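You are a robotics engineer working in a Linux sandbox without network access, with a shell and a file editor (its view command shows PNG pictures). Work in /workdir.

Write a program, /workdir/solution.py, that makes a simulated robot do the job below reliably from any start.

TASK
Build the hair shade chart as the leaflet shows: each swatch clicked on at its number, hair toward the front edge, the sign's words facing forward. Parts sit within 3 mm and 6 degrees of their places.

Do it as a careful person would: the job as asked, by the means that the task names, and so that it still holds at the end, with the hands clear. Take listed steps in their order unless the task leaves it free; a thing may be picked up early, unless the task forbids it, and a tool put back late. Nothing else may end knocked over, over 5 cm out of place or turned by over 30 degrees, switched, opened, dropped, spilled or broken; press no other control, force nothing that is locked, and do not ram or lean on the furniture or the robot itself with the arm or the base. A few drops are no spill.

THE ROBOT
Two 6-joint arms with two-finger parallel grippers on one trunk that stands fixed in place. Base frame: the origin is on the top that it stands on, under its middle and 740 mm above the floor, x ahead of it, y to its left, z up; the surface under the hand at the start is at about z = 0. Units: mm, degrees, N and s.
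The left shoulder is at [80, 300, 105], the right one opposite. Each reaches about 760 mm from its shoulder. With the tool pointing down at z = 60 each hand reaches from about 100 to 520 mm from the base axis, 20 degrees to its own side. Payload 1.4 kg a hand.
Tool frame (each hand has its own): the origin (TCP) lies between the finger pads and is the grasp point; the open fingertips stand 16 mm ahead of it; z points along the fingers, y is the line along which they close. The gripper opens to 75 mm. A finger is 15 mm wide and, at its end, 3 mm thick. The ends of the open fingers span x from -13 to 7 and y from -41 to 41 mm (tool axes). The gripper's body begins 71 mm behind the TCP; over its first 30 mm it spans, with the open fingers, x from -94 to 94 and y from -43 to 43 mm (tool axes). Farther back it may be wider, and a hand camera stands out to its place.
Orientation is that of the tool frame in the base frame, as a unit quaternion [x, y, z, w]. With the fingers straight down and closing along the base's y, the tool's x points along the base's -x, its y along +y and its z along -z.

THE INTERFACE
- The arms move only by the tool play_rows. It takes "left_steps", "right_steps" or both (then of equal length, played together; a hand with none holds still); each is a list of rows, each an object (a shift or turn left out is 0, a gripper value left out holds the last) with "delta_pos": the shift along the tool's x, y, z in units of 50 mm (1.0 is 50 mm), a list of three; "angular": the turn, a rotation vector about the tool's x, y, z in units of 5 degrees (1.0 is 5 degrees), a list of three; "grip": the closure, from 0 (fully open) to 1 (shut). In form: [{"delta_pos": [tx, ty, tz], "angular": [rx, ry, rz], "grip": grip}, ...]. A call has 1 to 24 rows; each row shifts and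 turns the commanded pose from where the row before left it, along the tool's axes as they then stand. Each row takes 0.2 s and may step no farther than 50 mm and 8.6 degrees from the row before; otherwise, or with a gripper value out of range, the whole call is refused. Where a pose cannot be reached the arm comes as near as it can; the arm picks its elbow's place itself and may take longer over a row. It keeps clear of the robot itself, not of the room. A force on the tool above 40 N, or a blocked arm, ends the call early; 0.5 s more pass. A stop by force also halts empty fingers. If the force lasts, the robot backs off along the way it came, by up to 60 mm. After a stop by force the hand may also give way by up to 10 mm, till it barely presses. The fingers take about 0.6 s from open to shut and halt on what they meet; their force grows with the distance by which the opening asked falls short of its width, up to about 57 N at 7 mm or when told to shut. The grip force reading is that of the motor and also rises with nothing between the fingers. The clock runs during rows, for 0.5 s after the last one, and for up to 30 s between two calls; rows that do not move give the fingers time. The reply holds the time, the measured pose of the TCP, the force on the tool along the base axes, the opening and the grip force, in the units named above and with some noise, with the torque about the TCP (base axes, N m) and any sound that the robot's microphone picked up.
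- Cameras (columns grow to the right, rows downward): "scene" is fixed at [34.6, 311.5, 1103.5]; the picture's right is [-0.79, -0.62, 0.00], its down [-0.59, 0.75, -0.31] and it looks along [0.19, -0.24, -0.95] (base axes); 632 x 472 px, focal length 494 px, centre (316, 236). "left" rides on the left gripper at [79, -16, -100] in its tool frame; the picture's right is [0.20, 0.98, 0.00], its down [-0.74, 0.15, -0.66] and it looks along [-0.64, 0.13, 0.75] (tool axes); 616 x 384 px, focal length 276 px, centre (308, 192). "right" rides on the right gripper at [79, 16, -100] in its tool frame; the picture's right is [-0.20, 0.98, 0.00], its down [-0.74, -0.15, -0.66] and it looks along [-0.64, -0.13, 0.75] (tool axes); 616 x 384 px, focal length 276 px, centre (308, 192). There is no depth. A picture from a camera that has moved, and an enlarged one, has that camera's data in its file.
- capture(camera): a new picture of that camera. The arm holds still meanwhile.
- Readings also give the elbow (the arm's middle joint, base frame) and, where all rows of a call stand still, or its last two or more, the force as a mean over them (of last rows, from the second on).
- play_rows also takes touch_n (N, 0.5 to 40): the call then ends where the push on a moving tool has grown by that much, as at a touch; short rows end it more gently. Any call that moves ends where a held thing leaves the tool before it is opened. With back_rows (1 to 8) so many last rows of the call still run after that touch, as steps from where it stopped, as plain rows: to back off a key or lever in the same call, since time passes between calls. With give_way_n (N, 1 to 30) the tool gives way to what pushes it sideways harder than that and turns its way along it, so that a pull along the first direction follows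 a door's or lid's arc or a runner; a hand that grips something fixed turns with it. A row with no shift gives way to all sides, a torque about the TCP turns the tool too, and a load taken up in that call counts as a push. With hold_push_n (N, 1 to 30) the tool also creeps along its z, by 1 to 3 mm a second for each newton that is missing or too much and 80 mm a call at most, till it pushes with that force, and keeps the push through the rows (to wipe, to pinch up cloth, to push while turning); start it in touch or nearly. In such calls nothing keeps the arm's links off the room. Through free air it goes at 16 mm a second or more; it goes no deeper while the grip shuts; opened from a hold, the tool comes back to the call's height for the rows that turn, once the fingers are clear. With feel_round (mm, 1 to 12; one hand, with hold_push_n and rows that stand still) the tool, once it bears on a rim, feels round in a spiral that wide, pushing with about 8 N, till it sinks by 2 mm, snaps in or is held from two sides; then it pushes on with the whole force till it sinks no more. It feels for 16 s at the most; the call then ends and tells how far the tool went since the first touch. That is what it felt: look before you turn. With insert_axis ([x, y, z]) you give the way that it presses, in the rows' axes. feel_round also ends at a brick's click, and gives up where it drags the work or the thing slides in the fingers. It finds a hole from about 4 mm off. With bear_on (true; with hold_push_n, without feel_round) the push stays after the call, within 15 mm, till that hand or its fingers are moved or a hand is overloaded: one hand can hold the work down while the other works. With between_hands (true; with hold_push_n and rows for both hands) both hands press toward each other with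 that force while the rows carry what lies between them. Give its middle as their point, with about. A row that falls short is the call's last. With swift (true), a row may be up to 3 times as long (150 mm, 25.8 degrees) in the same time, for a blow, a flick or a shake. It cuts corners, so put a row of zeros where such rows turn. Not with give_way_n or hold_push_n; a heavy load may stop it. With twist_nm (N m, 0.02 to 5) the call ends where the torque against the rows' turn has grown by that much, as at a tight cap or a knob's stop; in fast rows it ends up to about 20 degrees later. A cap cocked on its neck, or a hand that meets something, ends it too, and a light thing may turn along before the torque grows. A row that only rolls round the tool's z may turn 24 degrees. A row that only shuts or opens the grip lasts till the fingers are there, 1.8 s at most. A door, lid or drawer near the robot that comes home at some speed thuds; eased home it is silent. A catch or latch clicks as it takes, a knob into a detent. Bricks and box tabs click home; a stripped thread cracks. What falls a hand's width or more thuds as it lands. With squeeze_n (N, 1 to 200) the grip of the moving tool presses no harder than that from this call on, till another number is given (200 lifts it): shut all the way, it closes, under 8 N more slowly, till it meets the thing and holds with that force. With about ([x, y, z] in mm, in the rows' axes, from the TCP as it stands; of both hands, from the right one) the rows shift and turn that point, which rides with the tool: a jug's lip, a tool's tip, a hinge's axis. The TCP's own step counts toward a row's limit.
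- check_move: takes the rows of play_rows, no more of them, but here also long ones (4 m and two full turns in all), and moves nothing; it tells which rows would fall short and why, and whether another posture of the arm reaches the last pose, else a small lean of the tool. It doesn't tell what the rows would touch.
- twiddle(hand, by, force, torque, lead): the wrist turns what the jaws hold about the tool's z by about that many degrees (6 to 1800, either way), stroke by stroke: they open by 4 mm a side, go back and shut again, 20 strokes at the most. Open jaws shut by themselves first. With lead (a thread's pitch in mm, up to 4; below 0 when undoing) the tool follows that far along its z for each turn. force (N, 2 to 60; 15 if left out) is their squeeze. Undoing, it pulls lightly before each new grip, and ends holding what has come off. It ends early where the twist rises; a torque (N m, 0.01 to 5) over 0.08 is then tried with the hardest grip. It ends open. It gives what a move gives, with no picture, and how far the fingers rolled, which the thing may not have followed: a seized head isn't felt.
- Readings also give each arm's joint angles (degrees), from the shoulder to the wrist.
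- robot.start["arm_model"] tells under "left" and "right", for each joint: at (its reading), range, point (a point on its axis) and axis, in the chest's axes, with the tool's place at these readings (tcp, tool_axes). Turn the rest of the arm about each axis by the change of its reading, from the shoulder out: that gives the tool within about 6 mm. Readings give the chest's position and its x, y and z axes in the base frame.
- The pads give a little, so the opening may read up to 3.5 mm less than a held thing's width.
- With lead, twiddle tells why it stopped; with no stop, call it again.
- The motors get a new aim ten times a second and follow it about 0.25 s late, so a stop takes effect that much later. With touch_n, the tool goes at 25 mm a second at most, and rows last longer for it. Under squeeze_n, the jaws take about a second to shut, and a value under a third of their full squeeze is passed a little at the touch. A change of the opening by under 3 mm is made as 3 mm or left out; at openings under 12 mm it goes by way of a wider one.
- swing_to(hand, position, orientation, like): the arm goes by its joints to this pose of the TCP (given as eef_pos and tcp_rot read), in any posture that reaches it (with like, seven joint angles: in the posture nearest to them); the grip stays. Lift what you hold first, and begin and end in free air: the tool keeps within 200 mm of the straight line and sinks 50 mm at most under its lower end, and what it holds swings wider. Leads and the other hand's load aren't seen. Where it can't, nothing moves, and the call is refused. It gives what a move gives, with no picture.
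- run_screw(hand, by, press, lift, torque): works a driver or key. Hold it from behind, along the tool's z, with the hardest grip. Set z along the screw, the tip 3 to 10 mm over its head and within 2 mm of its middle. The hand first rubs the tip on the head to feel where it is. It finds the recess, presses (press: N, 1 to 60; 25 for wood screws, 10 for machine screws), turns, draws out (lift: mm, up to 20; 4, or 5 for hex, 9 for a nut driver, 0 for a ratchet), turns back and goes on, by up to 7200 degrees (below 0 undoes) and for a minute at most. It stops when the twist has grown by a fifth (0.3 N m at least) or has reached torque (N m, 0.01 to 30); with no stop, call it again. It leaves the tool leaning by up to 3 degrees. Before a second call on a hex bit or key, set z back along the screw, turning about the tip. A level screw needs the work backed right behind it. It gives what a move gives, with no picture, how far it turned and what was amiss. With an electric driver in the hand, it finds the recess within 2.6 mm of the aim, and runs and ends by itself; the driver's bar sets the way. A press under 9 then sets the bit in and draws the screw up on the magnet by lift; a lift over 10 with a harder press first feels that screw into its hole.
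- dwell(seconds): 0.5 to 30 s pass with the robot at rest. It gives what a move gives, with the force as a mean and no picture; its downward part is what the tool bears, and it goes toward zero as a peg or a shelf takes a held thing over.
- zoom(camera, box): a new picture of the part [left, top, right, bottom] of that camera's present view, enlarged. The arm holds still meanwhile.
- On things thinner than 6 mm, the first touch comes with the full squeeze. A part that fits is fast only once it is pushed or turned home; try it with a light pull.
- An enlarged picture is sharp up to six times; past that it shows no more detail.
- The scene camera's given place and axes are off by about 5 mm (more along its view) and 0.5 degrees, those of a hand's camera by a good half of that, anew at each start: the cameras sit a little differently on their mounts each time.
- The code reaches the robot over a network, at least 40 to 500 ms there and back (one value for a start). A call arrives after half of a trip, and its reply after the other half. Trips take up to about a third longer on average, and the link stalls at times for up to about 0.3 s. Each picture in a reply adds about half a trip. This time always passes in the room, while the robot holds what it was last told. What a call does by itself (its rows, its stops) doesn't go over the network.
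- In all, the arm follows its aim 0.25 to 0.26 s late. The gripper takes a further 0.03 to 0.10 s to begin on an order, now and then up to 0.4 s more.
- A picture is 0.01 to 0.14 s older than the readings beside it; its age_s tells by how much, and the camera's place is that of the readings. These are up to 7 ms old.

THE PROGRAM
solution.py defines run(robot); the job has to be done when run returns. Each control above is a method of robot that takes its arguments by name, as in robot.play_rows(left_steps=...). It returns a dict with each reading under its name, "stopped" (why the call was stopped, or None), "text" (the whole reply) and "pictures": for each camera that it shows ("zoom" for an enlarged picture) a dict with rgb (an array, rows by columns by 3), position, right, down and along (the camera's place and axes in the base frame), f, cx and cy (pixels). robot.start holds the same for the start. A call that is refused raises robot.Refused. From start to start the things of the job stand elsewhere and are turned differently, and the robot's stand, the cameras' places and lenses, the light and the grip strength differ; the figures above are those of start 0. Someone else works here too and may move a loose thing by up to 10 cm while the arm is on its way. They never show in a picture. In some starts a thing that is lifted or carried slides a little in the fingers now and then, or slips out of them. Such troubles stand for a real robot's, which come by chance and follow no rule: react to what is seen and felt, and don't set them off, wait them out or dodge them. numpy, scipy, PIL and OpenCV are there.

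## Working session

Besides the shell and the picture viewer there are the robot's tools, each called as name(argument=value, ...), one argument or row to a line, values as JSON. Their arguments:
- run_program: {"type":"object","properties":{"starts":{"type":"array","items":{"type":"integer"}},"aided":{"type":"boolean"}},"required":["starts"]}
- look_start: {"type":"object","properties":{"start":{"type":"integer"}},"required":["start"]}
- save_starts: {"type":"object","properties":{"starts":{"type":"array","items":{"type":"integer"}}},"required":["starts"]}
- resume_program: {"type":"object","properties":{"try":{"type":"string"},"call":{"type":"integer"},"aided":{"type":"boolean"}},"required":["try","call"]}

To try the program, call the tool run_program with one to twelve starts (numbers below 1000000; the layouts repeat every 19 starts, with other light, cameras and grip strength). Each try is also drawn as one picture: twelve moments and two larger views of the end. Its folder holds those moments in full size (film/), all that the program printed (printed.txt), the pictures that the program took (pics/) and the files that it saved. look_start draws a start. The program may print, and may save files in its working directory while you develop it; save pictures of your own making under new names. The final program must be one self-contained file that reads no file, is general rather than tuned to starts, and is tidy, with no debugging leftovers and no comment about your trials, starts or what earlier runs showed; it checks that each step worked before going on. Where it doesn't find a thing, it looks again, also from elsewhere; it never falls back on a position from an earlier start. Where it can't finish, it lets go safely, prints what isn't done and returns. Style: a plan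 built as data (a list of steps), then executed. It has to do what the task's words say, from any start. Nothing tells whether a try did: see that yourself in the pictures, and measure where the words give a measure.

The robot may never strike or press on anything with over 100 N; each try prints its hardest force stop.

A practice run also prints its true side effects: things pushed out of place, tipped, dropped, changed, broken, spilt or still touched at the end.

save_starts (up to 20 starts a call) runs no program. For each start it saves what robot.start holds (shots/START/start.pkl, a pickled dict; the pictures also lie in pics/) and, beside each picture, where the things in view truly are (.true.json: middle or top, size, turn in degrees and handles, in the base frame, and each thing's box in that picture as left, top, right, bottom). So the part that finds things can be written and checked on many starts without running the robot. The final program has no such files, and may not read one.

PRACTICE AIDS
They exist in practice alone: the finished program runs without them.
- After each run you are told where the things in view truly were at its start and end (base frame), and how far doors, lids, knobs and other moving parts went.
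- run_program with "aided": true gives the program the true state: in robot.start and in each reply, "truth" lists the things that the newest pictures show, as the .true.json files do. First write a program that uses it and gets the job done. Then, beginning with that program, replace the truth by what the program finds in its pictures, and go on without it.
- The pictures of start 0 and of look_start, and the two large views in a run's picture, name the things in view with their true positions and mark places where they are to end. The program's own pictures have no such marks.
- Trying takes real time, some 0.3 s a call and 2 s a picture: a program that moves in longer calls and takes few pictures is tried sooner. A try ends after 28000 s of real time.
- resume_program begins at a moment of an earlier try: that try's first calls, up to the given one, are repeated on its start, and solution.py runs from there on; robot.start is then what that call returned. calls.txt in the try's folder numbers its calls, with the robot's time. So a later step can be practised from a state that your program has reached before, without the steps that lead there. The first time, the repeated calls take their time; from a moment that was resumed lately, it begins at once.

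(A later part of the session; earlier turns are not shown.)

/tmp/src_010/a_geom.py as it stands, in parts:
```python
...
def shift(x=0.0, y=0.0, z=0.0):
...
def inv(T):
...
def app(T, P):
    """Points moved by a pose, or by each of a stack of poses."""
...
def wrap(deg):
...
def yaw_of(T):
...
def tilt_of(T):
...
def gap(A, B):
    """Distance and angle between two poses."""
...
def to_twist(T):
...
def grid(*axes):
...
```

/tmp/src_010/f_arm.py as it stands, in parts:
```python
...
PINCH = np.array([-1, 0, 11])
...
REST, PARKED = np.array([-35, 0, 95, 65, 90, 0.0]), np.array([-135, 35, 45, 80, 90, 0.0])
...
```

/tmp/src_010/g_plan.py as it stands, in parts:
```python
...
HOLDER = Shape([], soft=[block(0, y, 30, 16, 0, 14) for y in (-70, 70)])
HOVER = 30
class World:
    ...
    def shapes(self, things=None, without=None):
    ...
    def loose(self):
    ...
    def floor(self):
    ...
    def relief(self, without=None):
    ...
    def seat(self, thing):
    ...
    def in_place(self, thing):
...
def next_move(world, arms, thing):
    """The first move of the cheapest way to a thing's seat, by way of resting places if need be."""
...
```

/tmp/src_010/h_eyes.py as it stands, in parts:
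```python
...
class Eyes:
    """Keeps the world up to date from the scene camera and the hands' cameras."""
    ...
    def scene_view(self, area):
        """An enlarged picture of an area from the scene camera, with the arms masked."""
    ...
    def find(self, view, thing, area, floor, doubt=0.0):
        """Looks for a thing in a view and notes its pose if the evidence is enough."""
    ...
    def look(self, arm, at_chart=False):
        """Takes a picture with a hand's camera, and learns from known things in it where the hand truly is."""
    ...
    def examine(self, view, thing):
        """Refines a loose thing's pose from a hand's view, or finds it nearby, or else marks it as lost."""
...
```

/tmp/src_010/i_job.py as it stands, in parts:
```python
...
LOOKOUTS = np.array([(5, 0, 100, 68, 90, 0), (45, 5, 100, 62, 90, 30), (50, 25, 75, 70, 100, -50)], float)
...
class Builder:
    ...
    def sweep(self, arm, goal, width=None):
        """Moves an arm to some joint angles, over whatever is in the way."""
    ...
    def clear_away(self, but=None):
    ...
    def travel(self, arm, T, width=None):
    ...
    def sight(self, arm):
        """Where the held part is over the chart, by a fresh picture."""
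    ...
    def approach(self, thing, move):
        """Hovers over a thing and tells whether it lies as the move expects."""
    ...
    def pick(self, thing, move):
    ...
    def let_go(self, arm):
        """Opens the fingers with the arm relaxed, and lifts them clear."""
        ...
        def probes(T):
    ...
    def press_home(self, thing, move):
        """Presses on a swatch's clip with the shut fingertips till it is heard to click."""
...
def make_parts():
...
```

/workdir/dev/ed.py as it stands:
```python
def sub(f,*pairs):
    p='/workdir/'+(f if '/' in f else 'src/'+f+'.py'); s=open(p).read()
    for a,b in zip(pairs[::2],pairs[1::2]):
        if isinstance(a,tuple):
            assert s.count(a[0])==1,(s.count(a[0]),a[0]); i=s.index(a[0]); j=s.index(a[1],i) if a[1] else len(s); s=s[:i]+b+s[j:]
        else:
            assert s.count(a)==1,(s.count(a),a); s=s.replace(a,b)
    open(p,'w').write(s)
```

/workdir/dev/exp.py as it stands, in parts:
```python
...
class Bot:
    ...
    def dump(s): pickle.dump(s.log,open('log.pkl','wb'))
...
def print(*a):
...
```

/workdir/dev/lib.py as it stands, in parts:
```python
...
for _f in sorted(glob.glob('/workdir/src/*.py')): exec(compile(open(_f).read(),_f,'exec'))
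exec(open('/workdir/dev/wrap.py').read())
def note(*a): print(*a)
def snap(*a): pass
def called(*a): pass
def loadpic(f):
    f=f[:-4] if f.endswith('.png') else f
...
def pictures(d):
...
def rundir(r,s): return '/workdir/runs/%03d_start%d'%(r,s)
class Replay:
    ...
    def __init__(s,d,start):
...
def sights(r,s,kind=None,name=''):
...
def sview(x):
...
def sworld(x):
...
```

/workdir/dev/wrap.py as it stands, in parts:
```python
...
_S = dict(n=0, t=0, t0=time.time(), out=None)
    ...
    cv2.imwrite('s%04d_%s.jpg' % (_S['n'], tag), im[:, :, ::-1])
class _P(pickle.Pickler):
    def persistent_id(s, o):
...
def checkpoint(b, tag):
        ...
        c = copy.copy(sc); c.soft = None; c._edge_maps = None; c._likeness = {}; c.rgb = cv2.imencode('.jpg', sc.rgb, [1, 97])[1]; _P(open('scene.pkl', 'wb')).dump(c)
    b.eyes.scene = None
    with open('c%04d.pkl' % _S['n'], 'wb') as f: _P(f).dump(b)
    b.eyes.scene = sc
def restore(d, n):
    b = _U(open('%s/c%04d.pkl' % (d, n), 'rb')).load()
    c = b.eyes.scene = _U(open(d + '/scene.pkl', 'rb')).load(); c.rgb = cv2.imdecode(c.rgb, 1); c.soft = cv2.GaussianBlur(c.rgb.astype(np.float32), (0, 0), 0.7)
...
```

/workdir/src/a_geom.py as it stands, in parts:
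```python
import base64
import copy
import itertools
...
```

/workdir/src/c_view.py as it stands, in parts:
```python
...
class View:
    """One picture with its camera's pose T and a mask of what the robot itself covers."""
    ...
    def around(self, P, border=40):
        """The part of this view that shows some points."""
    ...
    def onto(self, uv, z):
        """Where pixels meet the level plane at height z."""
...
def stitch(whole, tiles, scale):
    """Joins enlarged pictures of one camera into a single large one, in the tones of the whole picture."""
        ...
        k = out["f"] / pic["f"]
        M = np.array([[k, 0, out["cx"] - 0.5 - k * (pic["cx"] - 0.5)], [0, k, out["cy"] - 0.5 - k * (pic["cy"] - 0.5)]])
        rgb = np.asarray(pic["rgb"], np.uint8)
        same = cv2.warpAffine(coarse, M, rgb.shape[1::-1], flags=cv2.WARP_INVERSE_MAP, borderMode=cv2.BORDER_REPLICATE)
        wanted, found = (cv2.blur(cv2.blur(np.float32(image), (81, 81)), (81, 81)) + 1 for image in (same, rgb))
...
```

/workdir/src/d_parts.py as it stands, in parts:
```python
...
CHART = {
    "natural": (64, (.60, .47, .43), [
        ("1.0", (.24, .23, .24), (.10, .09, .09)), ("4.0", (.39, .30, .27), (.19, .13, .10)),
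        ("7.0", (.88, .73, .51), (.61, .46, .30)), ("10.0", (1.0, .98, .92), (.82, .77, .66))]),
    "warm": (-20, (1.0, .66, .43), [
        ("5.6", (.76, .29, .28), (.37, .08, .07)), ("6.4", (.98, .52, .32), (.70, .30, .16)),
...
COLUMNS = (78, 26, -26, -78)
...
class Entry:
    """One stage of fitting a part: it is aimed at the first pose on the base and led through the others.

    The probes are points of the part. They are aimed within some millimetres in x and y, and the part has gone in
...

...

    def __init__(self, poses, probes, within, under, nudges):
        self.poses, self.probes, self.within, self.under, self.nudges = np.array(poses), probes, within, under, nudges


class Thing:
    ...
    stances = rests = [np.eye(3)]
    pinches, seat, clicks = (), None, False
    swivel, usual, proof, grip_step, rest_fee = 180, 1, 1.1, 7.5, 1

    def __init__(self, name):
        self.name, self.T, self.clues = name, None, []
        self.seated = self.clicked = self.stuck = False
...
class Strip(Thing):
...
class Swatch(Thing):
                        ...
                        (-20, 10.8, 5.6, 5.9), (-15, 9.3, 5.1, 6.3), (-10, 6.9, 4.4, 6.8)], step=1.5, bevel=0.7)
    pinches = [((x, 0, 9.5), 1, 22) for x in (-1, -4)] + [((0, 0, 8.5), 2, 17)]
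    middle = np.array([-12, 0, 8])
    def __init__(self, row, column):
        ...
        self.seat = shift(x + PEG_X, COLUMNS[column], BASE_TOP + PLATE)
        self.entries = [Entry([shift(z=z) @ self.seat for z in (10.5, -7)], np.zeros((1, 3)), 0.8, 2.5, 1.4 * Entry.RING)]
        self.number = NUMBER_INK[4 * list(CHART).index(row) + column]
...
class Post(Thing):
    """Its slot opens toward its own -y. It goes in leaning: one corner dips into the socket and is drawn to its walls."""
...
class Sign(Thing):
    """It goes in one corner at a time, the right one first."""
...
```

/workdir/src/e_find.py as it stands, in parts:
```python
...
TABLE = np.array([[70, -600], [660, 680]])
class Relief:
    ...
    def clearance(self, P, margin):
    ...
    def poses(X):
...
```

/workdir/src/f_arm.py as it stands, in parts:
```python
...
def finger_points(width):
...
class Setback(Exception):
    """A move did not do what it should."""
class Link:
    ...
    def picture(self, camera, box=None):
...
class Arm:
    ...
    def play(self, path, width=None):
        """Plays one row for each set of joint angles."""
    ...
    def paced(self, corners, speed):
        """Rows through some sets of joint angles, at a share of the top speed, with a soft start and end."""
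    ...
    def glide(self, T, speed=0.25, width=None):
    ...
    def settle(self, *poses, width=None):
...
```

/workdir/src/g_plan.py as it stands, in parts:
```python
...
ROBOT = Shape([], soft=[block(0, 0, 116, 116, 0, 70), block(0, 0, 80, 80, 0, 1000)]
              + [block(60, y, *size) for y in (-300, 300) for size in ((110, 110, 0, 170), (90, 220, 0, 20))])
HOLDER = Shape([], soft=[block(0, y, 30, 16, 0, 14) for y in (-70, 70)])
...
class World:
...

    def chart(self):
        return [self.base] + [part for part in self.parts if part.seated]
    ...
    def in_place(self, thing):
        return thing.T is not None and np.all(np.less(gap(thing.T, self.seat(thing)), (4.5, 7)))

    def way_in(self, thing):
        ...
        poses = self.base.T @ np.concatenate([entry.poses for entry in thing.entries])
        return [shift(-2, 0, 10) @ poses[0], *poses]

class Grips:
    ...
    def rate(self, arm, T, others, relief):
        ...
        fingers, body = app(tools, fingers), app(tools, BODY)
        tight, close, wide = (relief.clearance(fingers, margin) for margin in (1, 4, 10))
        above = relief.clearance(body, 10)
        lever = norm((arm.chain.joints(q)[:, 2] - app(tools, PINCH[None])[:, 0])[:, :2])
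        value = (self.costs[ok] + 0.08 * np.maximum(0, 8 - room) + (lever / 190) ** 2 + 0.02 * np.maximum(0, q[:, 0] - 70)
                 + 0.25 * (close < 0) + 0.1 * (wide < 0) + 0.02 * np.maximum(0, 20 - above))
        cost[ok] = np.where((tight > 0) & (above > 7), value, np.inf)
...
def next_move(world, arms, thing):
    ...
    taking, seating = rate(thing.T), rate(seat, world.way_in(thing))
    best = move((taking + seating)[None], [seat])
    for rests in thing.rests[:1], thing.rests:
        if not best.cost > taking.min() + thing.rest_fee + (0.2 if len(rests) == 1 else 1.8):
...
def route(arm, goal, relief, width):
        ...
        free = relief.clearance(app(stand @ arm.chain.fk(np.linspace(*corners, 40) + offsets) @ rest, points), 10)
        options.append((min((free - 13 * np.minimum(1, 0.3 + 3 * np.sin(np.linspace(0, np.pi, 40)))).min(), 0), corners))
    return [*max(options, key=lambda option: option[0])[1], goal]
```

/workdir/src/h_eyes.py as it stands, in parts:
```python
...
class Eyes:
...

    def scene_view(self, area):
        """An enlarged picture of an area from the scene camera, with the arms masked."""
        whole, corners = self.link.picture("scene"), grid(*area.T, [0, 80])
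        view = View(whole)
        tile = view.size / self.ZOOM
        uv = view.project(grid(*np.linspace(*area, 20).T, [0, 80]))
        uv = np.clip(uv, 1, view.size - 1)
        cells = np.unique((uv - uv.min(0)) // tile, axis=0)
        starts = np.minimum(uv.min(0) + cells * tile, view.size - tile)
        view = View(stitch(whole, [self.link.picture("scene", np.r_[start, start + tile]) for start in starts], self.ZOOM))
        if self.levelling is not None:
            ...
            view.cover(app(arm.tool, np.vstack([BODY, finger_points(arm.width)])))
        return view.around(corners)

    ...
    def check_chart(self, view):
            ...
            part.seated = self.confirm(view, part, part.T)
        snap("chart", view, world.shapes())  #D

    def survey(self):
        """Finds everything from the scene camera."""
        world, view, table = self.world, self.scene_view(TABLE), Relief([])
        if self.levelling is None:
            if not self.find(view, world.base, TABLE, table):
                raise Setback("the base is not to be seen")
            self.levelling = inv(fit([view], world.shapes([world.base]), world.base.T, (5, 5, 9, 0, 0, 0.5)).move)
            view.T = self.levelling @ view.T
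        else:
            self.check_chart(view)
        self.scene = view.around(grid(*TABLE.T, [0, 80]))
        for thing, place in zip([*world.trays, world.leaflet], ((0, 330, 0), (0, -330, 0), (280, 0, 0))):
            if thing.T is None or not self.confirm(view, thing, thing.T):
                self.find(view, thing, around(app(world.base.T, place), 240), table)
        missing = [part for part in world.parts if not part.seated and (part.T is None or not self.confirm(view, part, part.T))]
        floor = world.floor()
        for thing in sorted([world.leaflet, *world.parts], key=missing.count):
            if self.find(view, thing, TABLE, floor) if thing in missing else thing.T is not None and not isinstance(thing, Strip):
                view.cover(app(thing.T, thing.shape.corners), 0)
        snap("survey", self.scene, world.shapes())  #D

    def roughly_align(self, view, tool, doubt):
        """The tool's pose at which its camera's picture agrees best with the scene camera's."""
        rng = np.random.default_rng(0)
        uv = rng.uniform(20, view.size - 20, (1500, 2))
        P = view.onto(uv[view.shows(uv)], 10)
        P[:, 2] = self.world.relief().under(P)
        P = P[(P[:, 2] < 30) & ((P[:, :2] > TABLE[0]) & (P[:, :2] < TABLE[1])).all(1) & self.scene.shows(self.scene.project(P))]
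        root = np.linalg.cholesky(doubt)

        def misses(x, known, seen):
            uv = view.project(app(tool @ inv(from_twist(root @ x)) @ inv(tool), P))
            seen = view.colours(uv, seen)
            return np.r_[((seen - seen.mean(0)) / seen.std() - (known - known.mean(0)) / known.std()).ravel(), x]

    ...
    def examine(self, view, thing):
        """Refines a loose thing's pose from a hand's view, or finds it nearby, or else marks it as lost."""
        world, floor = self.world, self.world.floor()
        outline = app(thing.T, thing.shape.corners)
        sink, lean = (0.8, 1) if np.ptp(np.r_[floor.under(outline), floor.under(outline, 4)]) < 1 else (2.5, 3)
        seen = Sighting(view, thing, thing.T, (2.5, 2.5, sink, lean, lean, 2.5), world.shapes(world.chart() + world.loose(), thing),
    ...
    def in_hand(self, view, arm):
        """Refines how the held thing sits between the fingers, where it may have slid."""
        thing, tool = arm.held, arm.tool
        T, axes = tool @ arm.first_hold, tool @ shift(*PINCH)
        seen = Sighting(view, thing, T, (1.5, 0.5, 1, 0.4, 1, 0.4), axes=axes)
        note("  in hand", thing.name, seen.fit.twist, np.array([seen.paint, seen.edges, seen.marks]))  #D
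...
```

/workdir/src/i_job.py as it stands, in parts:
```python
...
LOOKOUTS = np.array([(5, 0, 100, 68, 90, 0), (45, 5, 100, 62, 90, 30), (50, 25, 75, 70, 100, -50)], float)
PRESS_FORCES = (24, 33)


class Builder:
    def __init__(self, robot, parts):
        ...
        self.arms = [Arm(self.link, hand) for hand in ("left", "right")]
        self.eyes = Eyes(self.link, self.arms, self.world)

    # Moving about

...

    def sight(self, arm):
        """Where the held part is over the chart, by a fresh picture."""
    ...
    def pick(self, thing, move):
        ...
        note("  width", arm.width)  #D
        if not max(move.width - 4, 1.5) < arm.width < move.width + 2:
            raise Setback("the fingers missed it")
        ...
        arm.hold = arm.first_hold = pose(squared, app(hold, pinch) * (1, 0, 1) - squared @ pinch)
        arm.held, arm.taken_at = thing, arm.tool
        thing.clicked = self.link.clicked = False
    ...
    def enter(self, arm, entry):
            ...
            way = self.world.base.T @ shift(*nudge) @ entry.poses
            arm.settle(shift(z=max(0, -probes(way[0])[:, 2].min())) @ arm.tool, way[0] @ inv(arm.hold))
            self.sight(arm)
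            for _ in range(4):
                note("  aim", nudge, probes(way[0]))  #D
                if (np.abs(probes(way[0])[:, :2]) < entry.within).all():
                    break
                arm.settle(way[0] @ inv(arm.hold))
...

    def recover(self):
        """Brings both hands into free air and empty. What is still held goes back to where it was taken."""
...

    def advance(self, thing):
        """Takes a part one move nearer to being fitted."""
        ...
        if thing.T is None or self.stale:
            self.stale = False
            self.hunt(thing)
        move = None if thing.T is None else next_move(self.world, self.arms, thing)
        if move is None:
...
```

View /workdir/v/a.png

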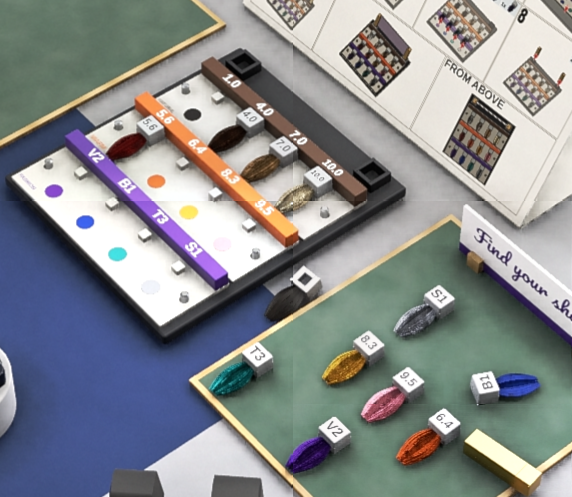

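```bash
cd /workdir/dev; cat > a.py <<'E'
from ed import sub
sub('c_view','k * (pic["cx"] - 0.5)','k * (pic["cx"] - 3.5)','k * (pic["cy"] - 0.5)','k * (pic["cy"] - 3.5)',
'        rgb = np.asarray(pic["rgb"], np.uint8)\n','        rgb = np.asarray(pic["rgb"], np.uint8)[3:-3, 3:-3]\n')
sub('d_parts',
'''"""One stage of fitting a part: it is aimed at the first pose on the base and led through the others.
''','''"""One stage of fitting a part: it is aimed at the first pose on the base, coming from some way in front of it,
    and is then led through the others.
''',
'''    def __init__(self, poses, probes, within, under, nudges):
        self.poses, self.probes, self.within, self.under, self.nudges = np.array(poses), probes, within, under, nudges
''','''    def __init__(self, poses, probes, within, under, nudges, in_front=0):
        self.poses, self.probes, self.within, self.under = np.array(poses), probes, within, under
        self.nudges, self.in_front = nudges, in_front
''',
"0.8, 2.5, 1.4 * Entry.RING)]","0.8, 2.5, 1.4 * Entry.RING, 4)]",
"self.name, self.T, self.clues = name, None, []","self.name, self.T, self.clues, self.blunders = name, None, [], []",
"[((0, 0, 8.5), 2, 17)]","[((0, 0, 8.5), 2, 17), ((-28, 0, 6.5), 1, 22)]",
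"    pinches, seat, clicks = (), None, False\n","    pinches, seat, clicks = (), None, False\n")
sub('g_plan',
"((110, 110, 0, 170), (90, 220, 0, 20))","((96, 50, 0, 150), (76, 76, 0, 150), (50, 96, 0, 150), (80, 210, 0, 20))",
"        return thing.T is not None and np.all(np.less(gap(thing.T, self.seat(thing)), (4.5, 7)))",
"        return thing.T is not None and (np.abs(to_twist(inv(self.seat(thing)) @ thing.T)) < (5.5, 5.5, 4, 7, 7, 7)).all()",
"        return [shift(-2, 0, 10) @ poses[0], *poses]","        return [shift(-1 - thing.entries[0].in_front, 0, 10) @ poses[0], *poses]",
('        tight, close, wide = ','        lever = '),'''        tight, close, wide = (relief.clearance(fingers, margin) for margin in (1, 4, 10))
        brushing = sum(relief.clearance(fingers[:, finger_points(2)[:, 2] < -15], margin) < 3 for margin in (4, 10))
        above = relief.clearance(body, 10)
''',
"+ 0.1 * (wide < 0) +","+ 0.1 * (wide < 0) + 1.5 * brushing +",
'''    best = move((taking + seating)[None], [seat])
''','''    for blunder in thing.blunders:
        alike = (grips.poses[:, :3, :3] * blunder.grip[:3, :3]).sum((1, 2)) > 2.95
        taking += np.concatenate([(arm is blunder.arm) * (0.2 + 0.5 * alike) for arm in arms])
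    best = move((taking + seating)[None], [seat])
''',
".min(), 0), corners))",".min(), 0) - 0.3 * len(options), corners))")
sub('h_eyes',
'''        cells = np.unique((uv - uv.min(0)) // tile, axis=0)
        starts = np.minimum(uv.min(0) + cells * tile, view.size - tile)
''','''        cells = np.unique((uv - uv.min(0)) // (tile - 3), axis=0)
        starts = np.minimum(uv.min(0) + cells * (tile - 3), view.size - tile)
''',
'''    def scene_view(self, area):
        """An enlarged picture of an area from the scene camera, with the arms masked."""
        whole, corners = self.link.picture("scene"), grid(*area.T, [0, 80])
''','''    def scene_view(self):
        """An enlarged picture of the table from the scene camera, with the arms masked."""
        whole = self.link.picture("scene")
''',
"np.linspace(*area, 20)","np.linspace(*TABLE, 20)","        return view.around(corners)","        return view.around(grid(*TABLE.T, [0, 80]))",
"self.scene_view(TABLE)","self.scene_view()",
'        snap("chart", view, world.shapes())  #D\n','')
sub('i_job',
'''        self.eyes = Eyes(self.link, self.arms, self.world)
''','''        self.eyes = Eyes(self.link, self.arms, self.world)
        self.stale = False
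''',
('    def survey(self):','    def sight('),'''    def survey(self):
        """Swings both arms out of the scene camera's sight and finds everything."""
        aside = np.r_[-90, REST[1:]]
        for arm in self.arms:
            self.sweep(arm, aside)
            arm.play(arm.paced([PARKED], 1))
        try:
            self.eyes.survey()
        finally:
            for arm in self.arms:
                arm.play(arm.paced([aside, REST], 1))
                arm.anchored = None
        self.stale = False

    def look_around(self, wanted):
        """Looks from the scene camera, and then from the hands for as long as more is wanted."""
        self.survey()
        for arm, q in itertools.product(reversed(self.arms), LOOKOUTS):
            if wanted():
                self.clear_away(but=arm)
                self.sweep(arm, q, 75)
                view = self.eyes.look(arm)
                for thing in self.world.missing():
                    self.eyes.find(view, thing, around(view.onto(view.c, 0), 250), self.world.floor(), 0.1)
                snap("cal", view, self.world.shapes())  #D

    def get_ready(self):
        """Finds everything. Looking from all lookouts also teaches where the hands truly are."""
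        self.look_around(lambda: True)
        sign = self.world.parts[-1]
        if sign.T is not None:
            self.world.fixtures.append((HOLDER, shift(z=-sign.T[2, 3]) @ sign.T))

''',
'''            arm.settle(shift(z=max(0, -probes(way[0])[:, 2].min())) @ arm.tool, way[0] @ inv(arm.hold))
''','''            lifted, aim = shift(z=max(0, -probes(way[0])[:, 2].min())) @ arm.tool, way[0] @ inv(arm.hold)
            arm.settle(lifted, shift(-entry.in_front) @ aim, aim)
''',
'''                if (np.abs(probes(way[0])[:, :2]) < entry.within).all():
''','''                if probes(way[0])[:, 2].min() > 4:
                    arm.glide(shift(-entry.in_front, 0, 3) @ arm.tool)
                    arm.glide(shift(-entry.in_front) @ way[0] @ inv(arm.hold))
                elif (np.abs(probes(way[0])[:, :2]) < entry.within).all():
''',
"max(move.width - 4, 1.5)","max(move.width - 5.5, 1.5)",
('    def advance(self, thing):',None),'''    def choose_move(self, thing):
        checkpoint(self, thing.name)  #D
        if thing.T is None or self.stale:
            self.look_around(lambda: thing.T is None)
        move = None if thing.T is None else next_move(self.world, self.arms, thing)
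        if move is None:
            self.stale = True
            raise Setback("it is not to be seen" if thing.T is None else "no hand can take it")
        note(" move", move.arm.hand, round(move.cost, 2), move.final, move.target[:3, 3], round(yaw_of(move.target)), round(tilt_of(move.target)), "grip", move.grip[:3, 2], app(move.grip, PINCH))  #D
        return move

    def advance(self, thing, move):
        """Takes a part one move nearer to being fitted."""
        if not self.approach(thing, move):
            return
        self.link.clicked = thing.clicked
        if not self.world.in_place(thing) or thing.stuck:
            self.pick(thing, move)
            (self.insert if move.final else self.put_down)(thing, move)
        if self.world.in_place(thing):
            if thing.clicks and not self.link.clicked:
                self.press_home(thing, move)
            thing.T, thing.clicked = self.world.seat(thing), self.link.clicked
            thing.stuck = thing.clicks and not thing.clicked
            thing.seated = not thing.stuck

    def fit(self, thing):
        """Makes move after move, and starts afresh after setbacks, till a part is in its seat."""
        setbacks = 0
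        for _ in range(MOST_MOVES):
            if thing.seated or setbacks == MOST_SETBACKS:
                return
            move = None
            try:
                self.recover()
                move = self.choose_move(thing)
                self.advance(thing, move)
            except Setback as trouble:
                print(f"{thing.name}: {trouble}")
                note("SETBACK", trouble)  #D
                setbacks, self.upset = setbacks + 1, True
                thing.blunders += [move] if move else []

    def carry_out(self, step):
        """Fits a step's parts, looks the whole chart over, and sees again to whatever is not found in its seat."""
        if all(part.seated for part in step.needs) and not all(part.seated for part in step.parts):
            for part in step.parts:
                self.fit(part)
            fitted = self.world.chart()[1:]
            self.recover()
            self.survey()
            for part in fitted:
                self.fit(part)

    def finish(self):
        """Leaves both hands empty and clear."""
        for action in (self.recover, self.recover, self.clear_away):
            attempt(action)


def attempt(action, *arguments):
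    try:
        action(*arguments)
        return True
    except Setback as trouble:
        print(trouble)
        note("SETBACK", trouble)  #D
        return False


Step = collections.namedtuple("Step", "parts needs")


def make_plan():
    """The leaflet's steps in their order: the parts to fit, and those that must be in place for it."""
    strips, posts = {row: Strip(row) for row in CHART}, [Post("left post", 1), Post("right post", -1)]
    return [Step(list(strips.values()), needs=[]),
            *(Step([Swatch(row, column) for column in range(len(COLUMNS))], needs=[strips[row]]) for row in CHART),
            Step(posts, needs=[]),
            Step([Sign("sign")], needs=posts)]


def run(robot):
    plan = make_plan()
    builder = Builder(robot, [part for step in plan for part in step.parts])
    builder.plan = plan  #D
    if any(attempt(builder.get_ready) for _ in range(2)):
        for step in plan * 2:
            attempt(builder.carry_out, step)
    builder.finish()
    undone = [part.name for part in builder.world.loose()]
    print("Not done: " + ", ".join(undone) if undone else "The shade chart is built.")
    checkpoint(builder, "end")  #D
''',
"PRESS_FORCES = (24, 33)\n","PRESS_FORCES, MOST_MOVES, MOST_SETBACKS = (24, 33), 14, 4\n",
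"        self.stale = False\n\n    # Moving","        self.stale = self.upset = False\n\n    # Moving",
('    def recover(self):','    def choose_move'),'''    def take_back(self, arm):
        """Returns what a hand still holds to where it was taken. Tried for a second time, it leaves that undone."""
        thing, origin, arm.taken_at = arm.held, arm.taken_at, None
        arm.grip(0)
        if arm.width < 1.5:
            thing.T = arm.held = None
        elif origin is not None:
            arm.glide(shift(z=max(0, 95 - app(arm.tool @ arm.hold, thing.shape.corners)[:, 2].min())) @ arm.tool)
            self.travel(arm, shift(z=HOVER) @ origin @ inv(arm.hold))
            arm.glide(origin @ inv(arm.hold), 0.15)

    def recover(self):
        """After a setback, brings both hands into free air and empty."""
        for arm in self.arms if self.upset else ():
            if arm.held:
                self.take_back(arm)
            if arm.held or self.world.relief().clearance(app(arm.tool, finger_points(arm.width)), 10) < 5:
                self.let_go(arm)
        self.upset = False

''',
"arm.held, arm.taken_at = thing, arm.tool","arm.held, arm.taken_at = thing, thing.T")
sub('g_plan','''    def chart(self):''','''    def missing(self):
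        return [part for part in self.parts if part.T is None]

    def chart(self):''')
sub('a_geom','import copy','import collections\nimport copy')
sub('dev/lib.py','def loadpic(f):','def make_parts(): return [p for s in make_plan() for p in s.parts]\ndef record(*a): pass\ndef loadpic(f):')
sub('h_eyes','''        world, floor = self.world, self.world.floor()
''','''        world, floor = self.world, self.world.floor()
        record("lying", self, view, thing)  #D
''','''        thing, tool = arm.held, arm.tool
''','''        thing, tool = arm.held, arm.tool
        record("held", self, view, thing, arm)  #D
''')
sub('dev/wrap.py','class _P(','''def record(kind, eyes, view, thing, arm=None):
    with open('sights.pkl', 'ab') as f: pickle.dump(dict(kind=kind, n=_S['n'], VT=view.T, covered=cv2.imencode('.png', view.covered)[1], name=thing.name, world={t.name: (t.T, t.seated) for t in eyes.world.things}, tool=arm and arm.tool, first=arm and arm.first_hold), f)
class _P(''',
"    b.eyes.scene = None\n","    b.eyes.scene = None\n    for t in b.world.things:\n        if t.seated or not isinstance(t, Post): t.clues = []\n        for v, _ in t.clues: v._edge_maps = None; v._likeness = {}\n")
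E
python a.py; du -sh ../runs/010_start2 ; df -h /workdir | tail -1; cat > x1.py <<'E'
_run = run
def run(robot):
    _S['robot']=robot
    try: _run(robot)
    except Exception: note(traceback.format_exc()); raise
E
cat > a.py <<'E'
exec(open('lib.py').read())
def survey(d,lo,hi,b):
    P=[loadpic(f) for n,c,e,f in pictures(d) if lo<n<=hi and c=='scene']
    def sv():
        v=View(stitch(P[0],P[1:],3))
        if b.eyes.levelling is not None: v.T=b.eyes.levelling@v.T
        return v.around(grid(*TABLE.T,[0,80]))
    b.eyes.scene_view=sv; t=time.time(); b.eyes.survey(); print(time.time()-t)
d=rundir(10,2); b=Builder(Replay(d,2),make_parts()); survey(d,0,13,b)
def note(*a):
    if 'find' in a[0]: print(*a)
survey(d,359,372,restore(d,359))
d=rundir(10,9); b=restore(d,396); survey(d,396,409,b)
note=print
for x in sights(10,9,'lying','right post')[:2]:
    b.eyes.world,t=sworld(x); b.eyes.examine(sview(x),t)
E
python a.py
```

```text
12G	../runs/010_start2
/dev/vda        252G   54G   29G  66% /
  find base [327.21  77.2    0.  ] 0 0 [0.75 0.57 0.  ]
  find left tray [332.12 386.45   0.  ] 0 0 [0.49 0.51 0.  ]
  find right tray [ 333.22 -230.53    0.  ] 0 0 [0.52 0.62 0.  ]
  find leaflet [529.84  60.28   4.5 ] 1 60 [0.33 0.65 0.  ]
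  find natural strip [224.17 385.62   6.  ] 0 0 [0.7  0.69 0.  ]
  find warm strip [439.45 386.78   6.  ] 0 0 [0.81 0.72 0.  ]
  find fashion strip [329.15 342.14   5.9 ] -175 0 [0.81 0.75 0.  ]
  find swatch 1.0 [ 316.84 -282.06    5.9 ] 0 0 [0.61 0.79 0.47]
  find swatch 4.0 [ 402.46 -229.09    6.  ] 1 0 [0.6  0.77 0.45]
  find swatch 7.0 [ 231.09 -176.9     5.9 ] -1 0 [0.66 0.71 0.42]
  find swatch 10.0 [ 500.35 -163.08   19.54] 82 109 [ 0.69  0.56 -0.11]
  find swatch 5.6 [ 402.23 -123.47    6.  ] 1 0 [0.62 0.79 0.46]
  find swatch 6.4 [ 231.19 -282.39    5.9 ] 0 0 [0.73 0.81 0.49]
  find swatch 8.3 [ 316.65 -176.53    6.  ] 0 0 [0.63 0.86 0.5 ]
  find swatch 9.5 [ 316.82 -229.41    6.  ] 0 0 [0.68 0.78 0.45]
  find swatch V2 [ 231.04 -229.64    5.9 ] 1 0 [0.79 0.72 0.48]
  find swatch B1 [ 367.41 -274.23    6.  ] 155 0 [0.79 0.8  0.59]
  find swatch T3 [ 230.7  -124.18    6.  ] 1 0 [0.78 0.79 0.44]
  find swatch S1 [ 402.44 -176.25    6.  ] 0 0 [0.79 0.73 0.5 ]
  find left post [ 331.46 -361.29   -0.  ] 98 0 [0.48 0.79 0.35]
  find right post [ 570.24 -335.11    9.  ] 164 90 [0.43 0.78 0.35]
  find sign [ 467.52 -230.97    6.  ] 0 0 [0.8  0.48 0.56]
44.61136603355408
  find swatch 1.0 [ 108.61 -277.09   11.  ] 49 90 [0.38 0.64 0.  ]
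  find swatch 6.4 [ 310.88 -282.35    5.9 ] 0 0 [0.7  0.84 0.5 ]
  find right post [173.87 470.46  14.9 ] -90 90 [0.37 0.43 0.35]
15.28140640258789
  find right post [ 404.36 -226.04    6.  ] -45 0 [0.66 0.77 0.7 ]
6.895367860794067
  lying right post [ 4.15 -3.51  0.1   0.61  0.97  0.36] [0.32 0.33 0.35]
  find right post [ 466.28 -220.1    13.26] -159 76 [0.55 0.42 0.35]
  lying right post [ 3.03 -0.29  0.23 -0.25 -0.03 -1.33] [0.29 0.28 0.35]
  find right post [ 476.11 -200.6    15.46] 177 91 [0.52 0.46 0.24]
```

```bash
cd /workdir; df -h . | tail -1; du -sh runs/* | tail -20; wc -l src/*.py dev/*.py; cat mk.sh
```

```text
/dev/vda        252G   54G   29G  66% /
6.7M	runs/005_start8
11M	runs/006_start0
11M	runs/006_start1
12M	runs/006_start12
11M	runs/006_start14
11M	runs/006_start16
11M	runs/006_start17
11M	runs/006_start2
11M	runs/006_start6
11M	runs/006_start7
10M	runs/006_start9
50M	runs/007_start3
32M	runs/007_start4
84M	runs/008_start3
62M	runs/008_start4
11M	runs/009_start3
12G	runs/010_start2
11G	runs/010_start3
14G	runs/010_start7
15G	runs/010_start9
   110 src/a_geom.py
    95 src/b_shapes.py
   257 src/c_view.py
   231 src/d_parts.py
   153 src/e_find.py
   288 src/f_arm.py
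   162 src/g_plan.py
   179 src/h_eyes.py
   282 src/i_job.py
    16 dev/a.py
    19 dev/calib.py
    15 dev/e1.py
    33 dev/e2.py
    32 dev/e3.py
    15 dev/e4.py
     8 dev/ed.py
    44 dev/exp.py
    19 dev/f1.py
    24 dev/j1.py
    17 dev/j2.py
    47 dev/kin.py
    93 dev/lib.py
    18 dev/mkprints.py
    15 dev/p1.py
    17 dev/p2.py
    21 dev/p3.py
    18 dev/r1.py
    26 dev/reach.py
    14 dev/t1.py
    27 dev/t10.py
    24 dev/t11.py
    25 dev/t12.py
    11 dev/t13.py
    12 dev/t14.py
    14 dev/t2.py
    11 dev/t3.py
    15 dev/t4.py
    18 dev/t5.py
    14 dev/t6.py
    11 dev/t7.py
    22 dev/t8.py
    19 dev/t9.py
    29 dev/vu.py
    45 dev/wrap.py
     5 dev/x1.py
    33 dev/x2.py
  2603 total
#!/bin/bash
# dev build: mk.sh tail.py
cd /workdir; cat src/*.py dev/wrap.py dev/$1 > solution.py; python -m py_compile solution.py
```

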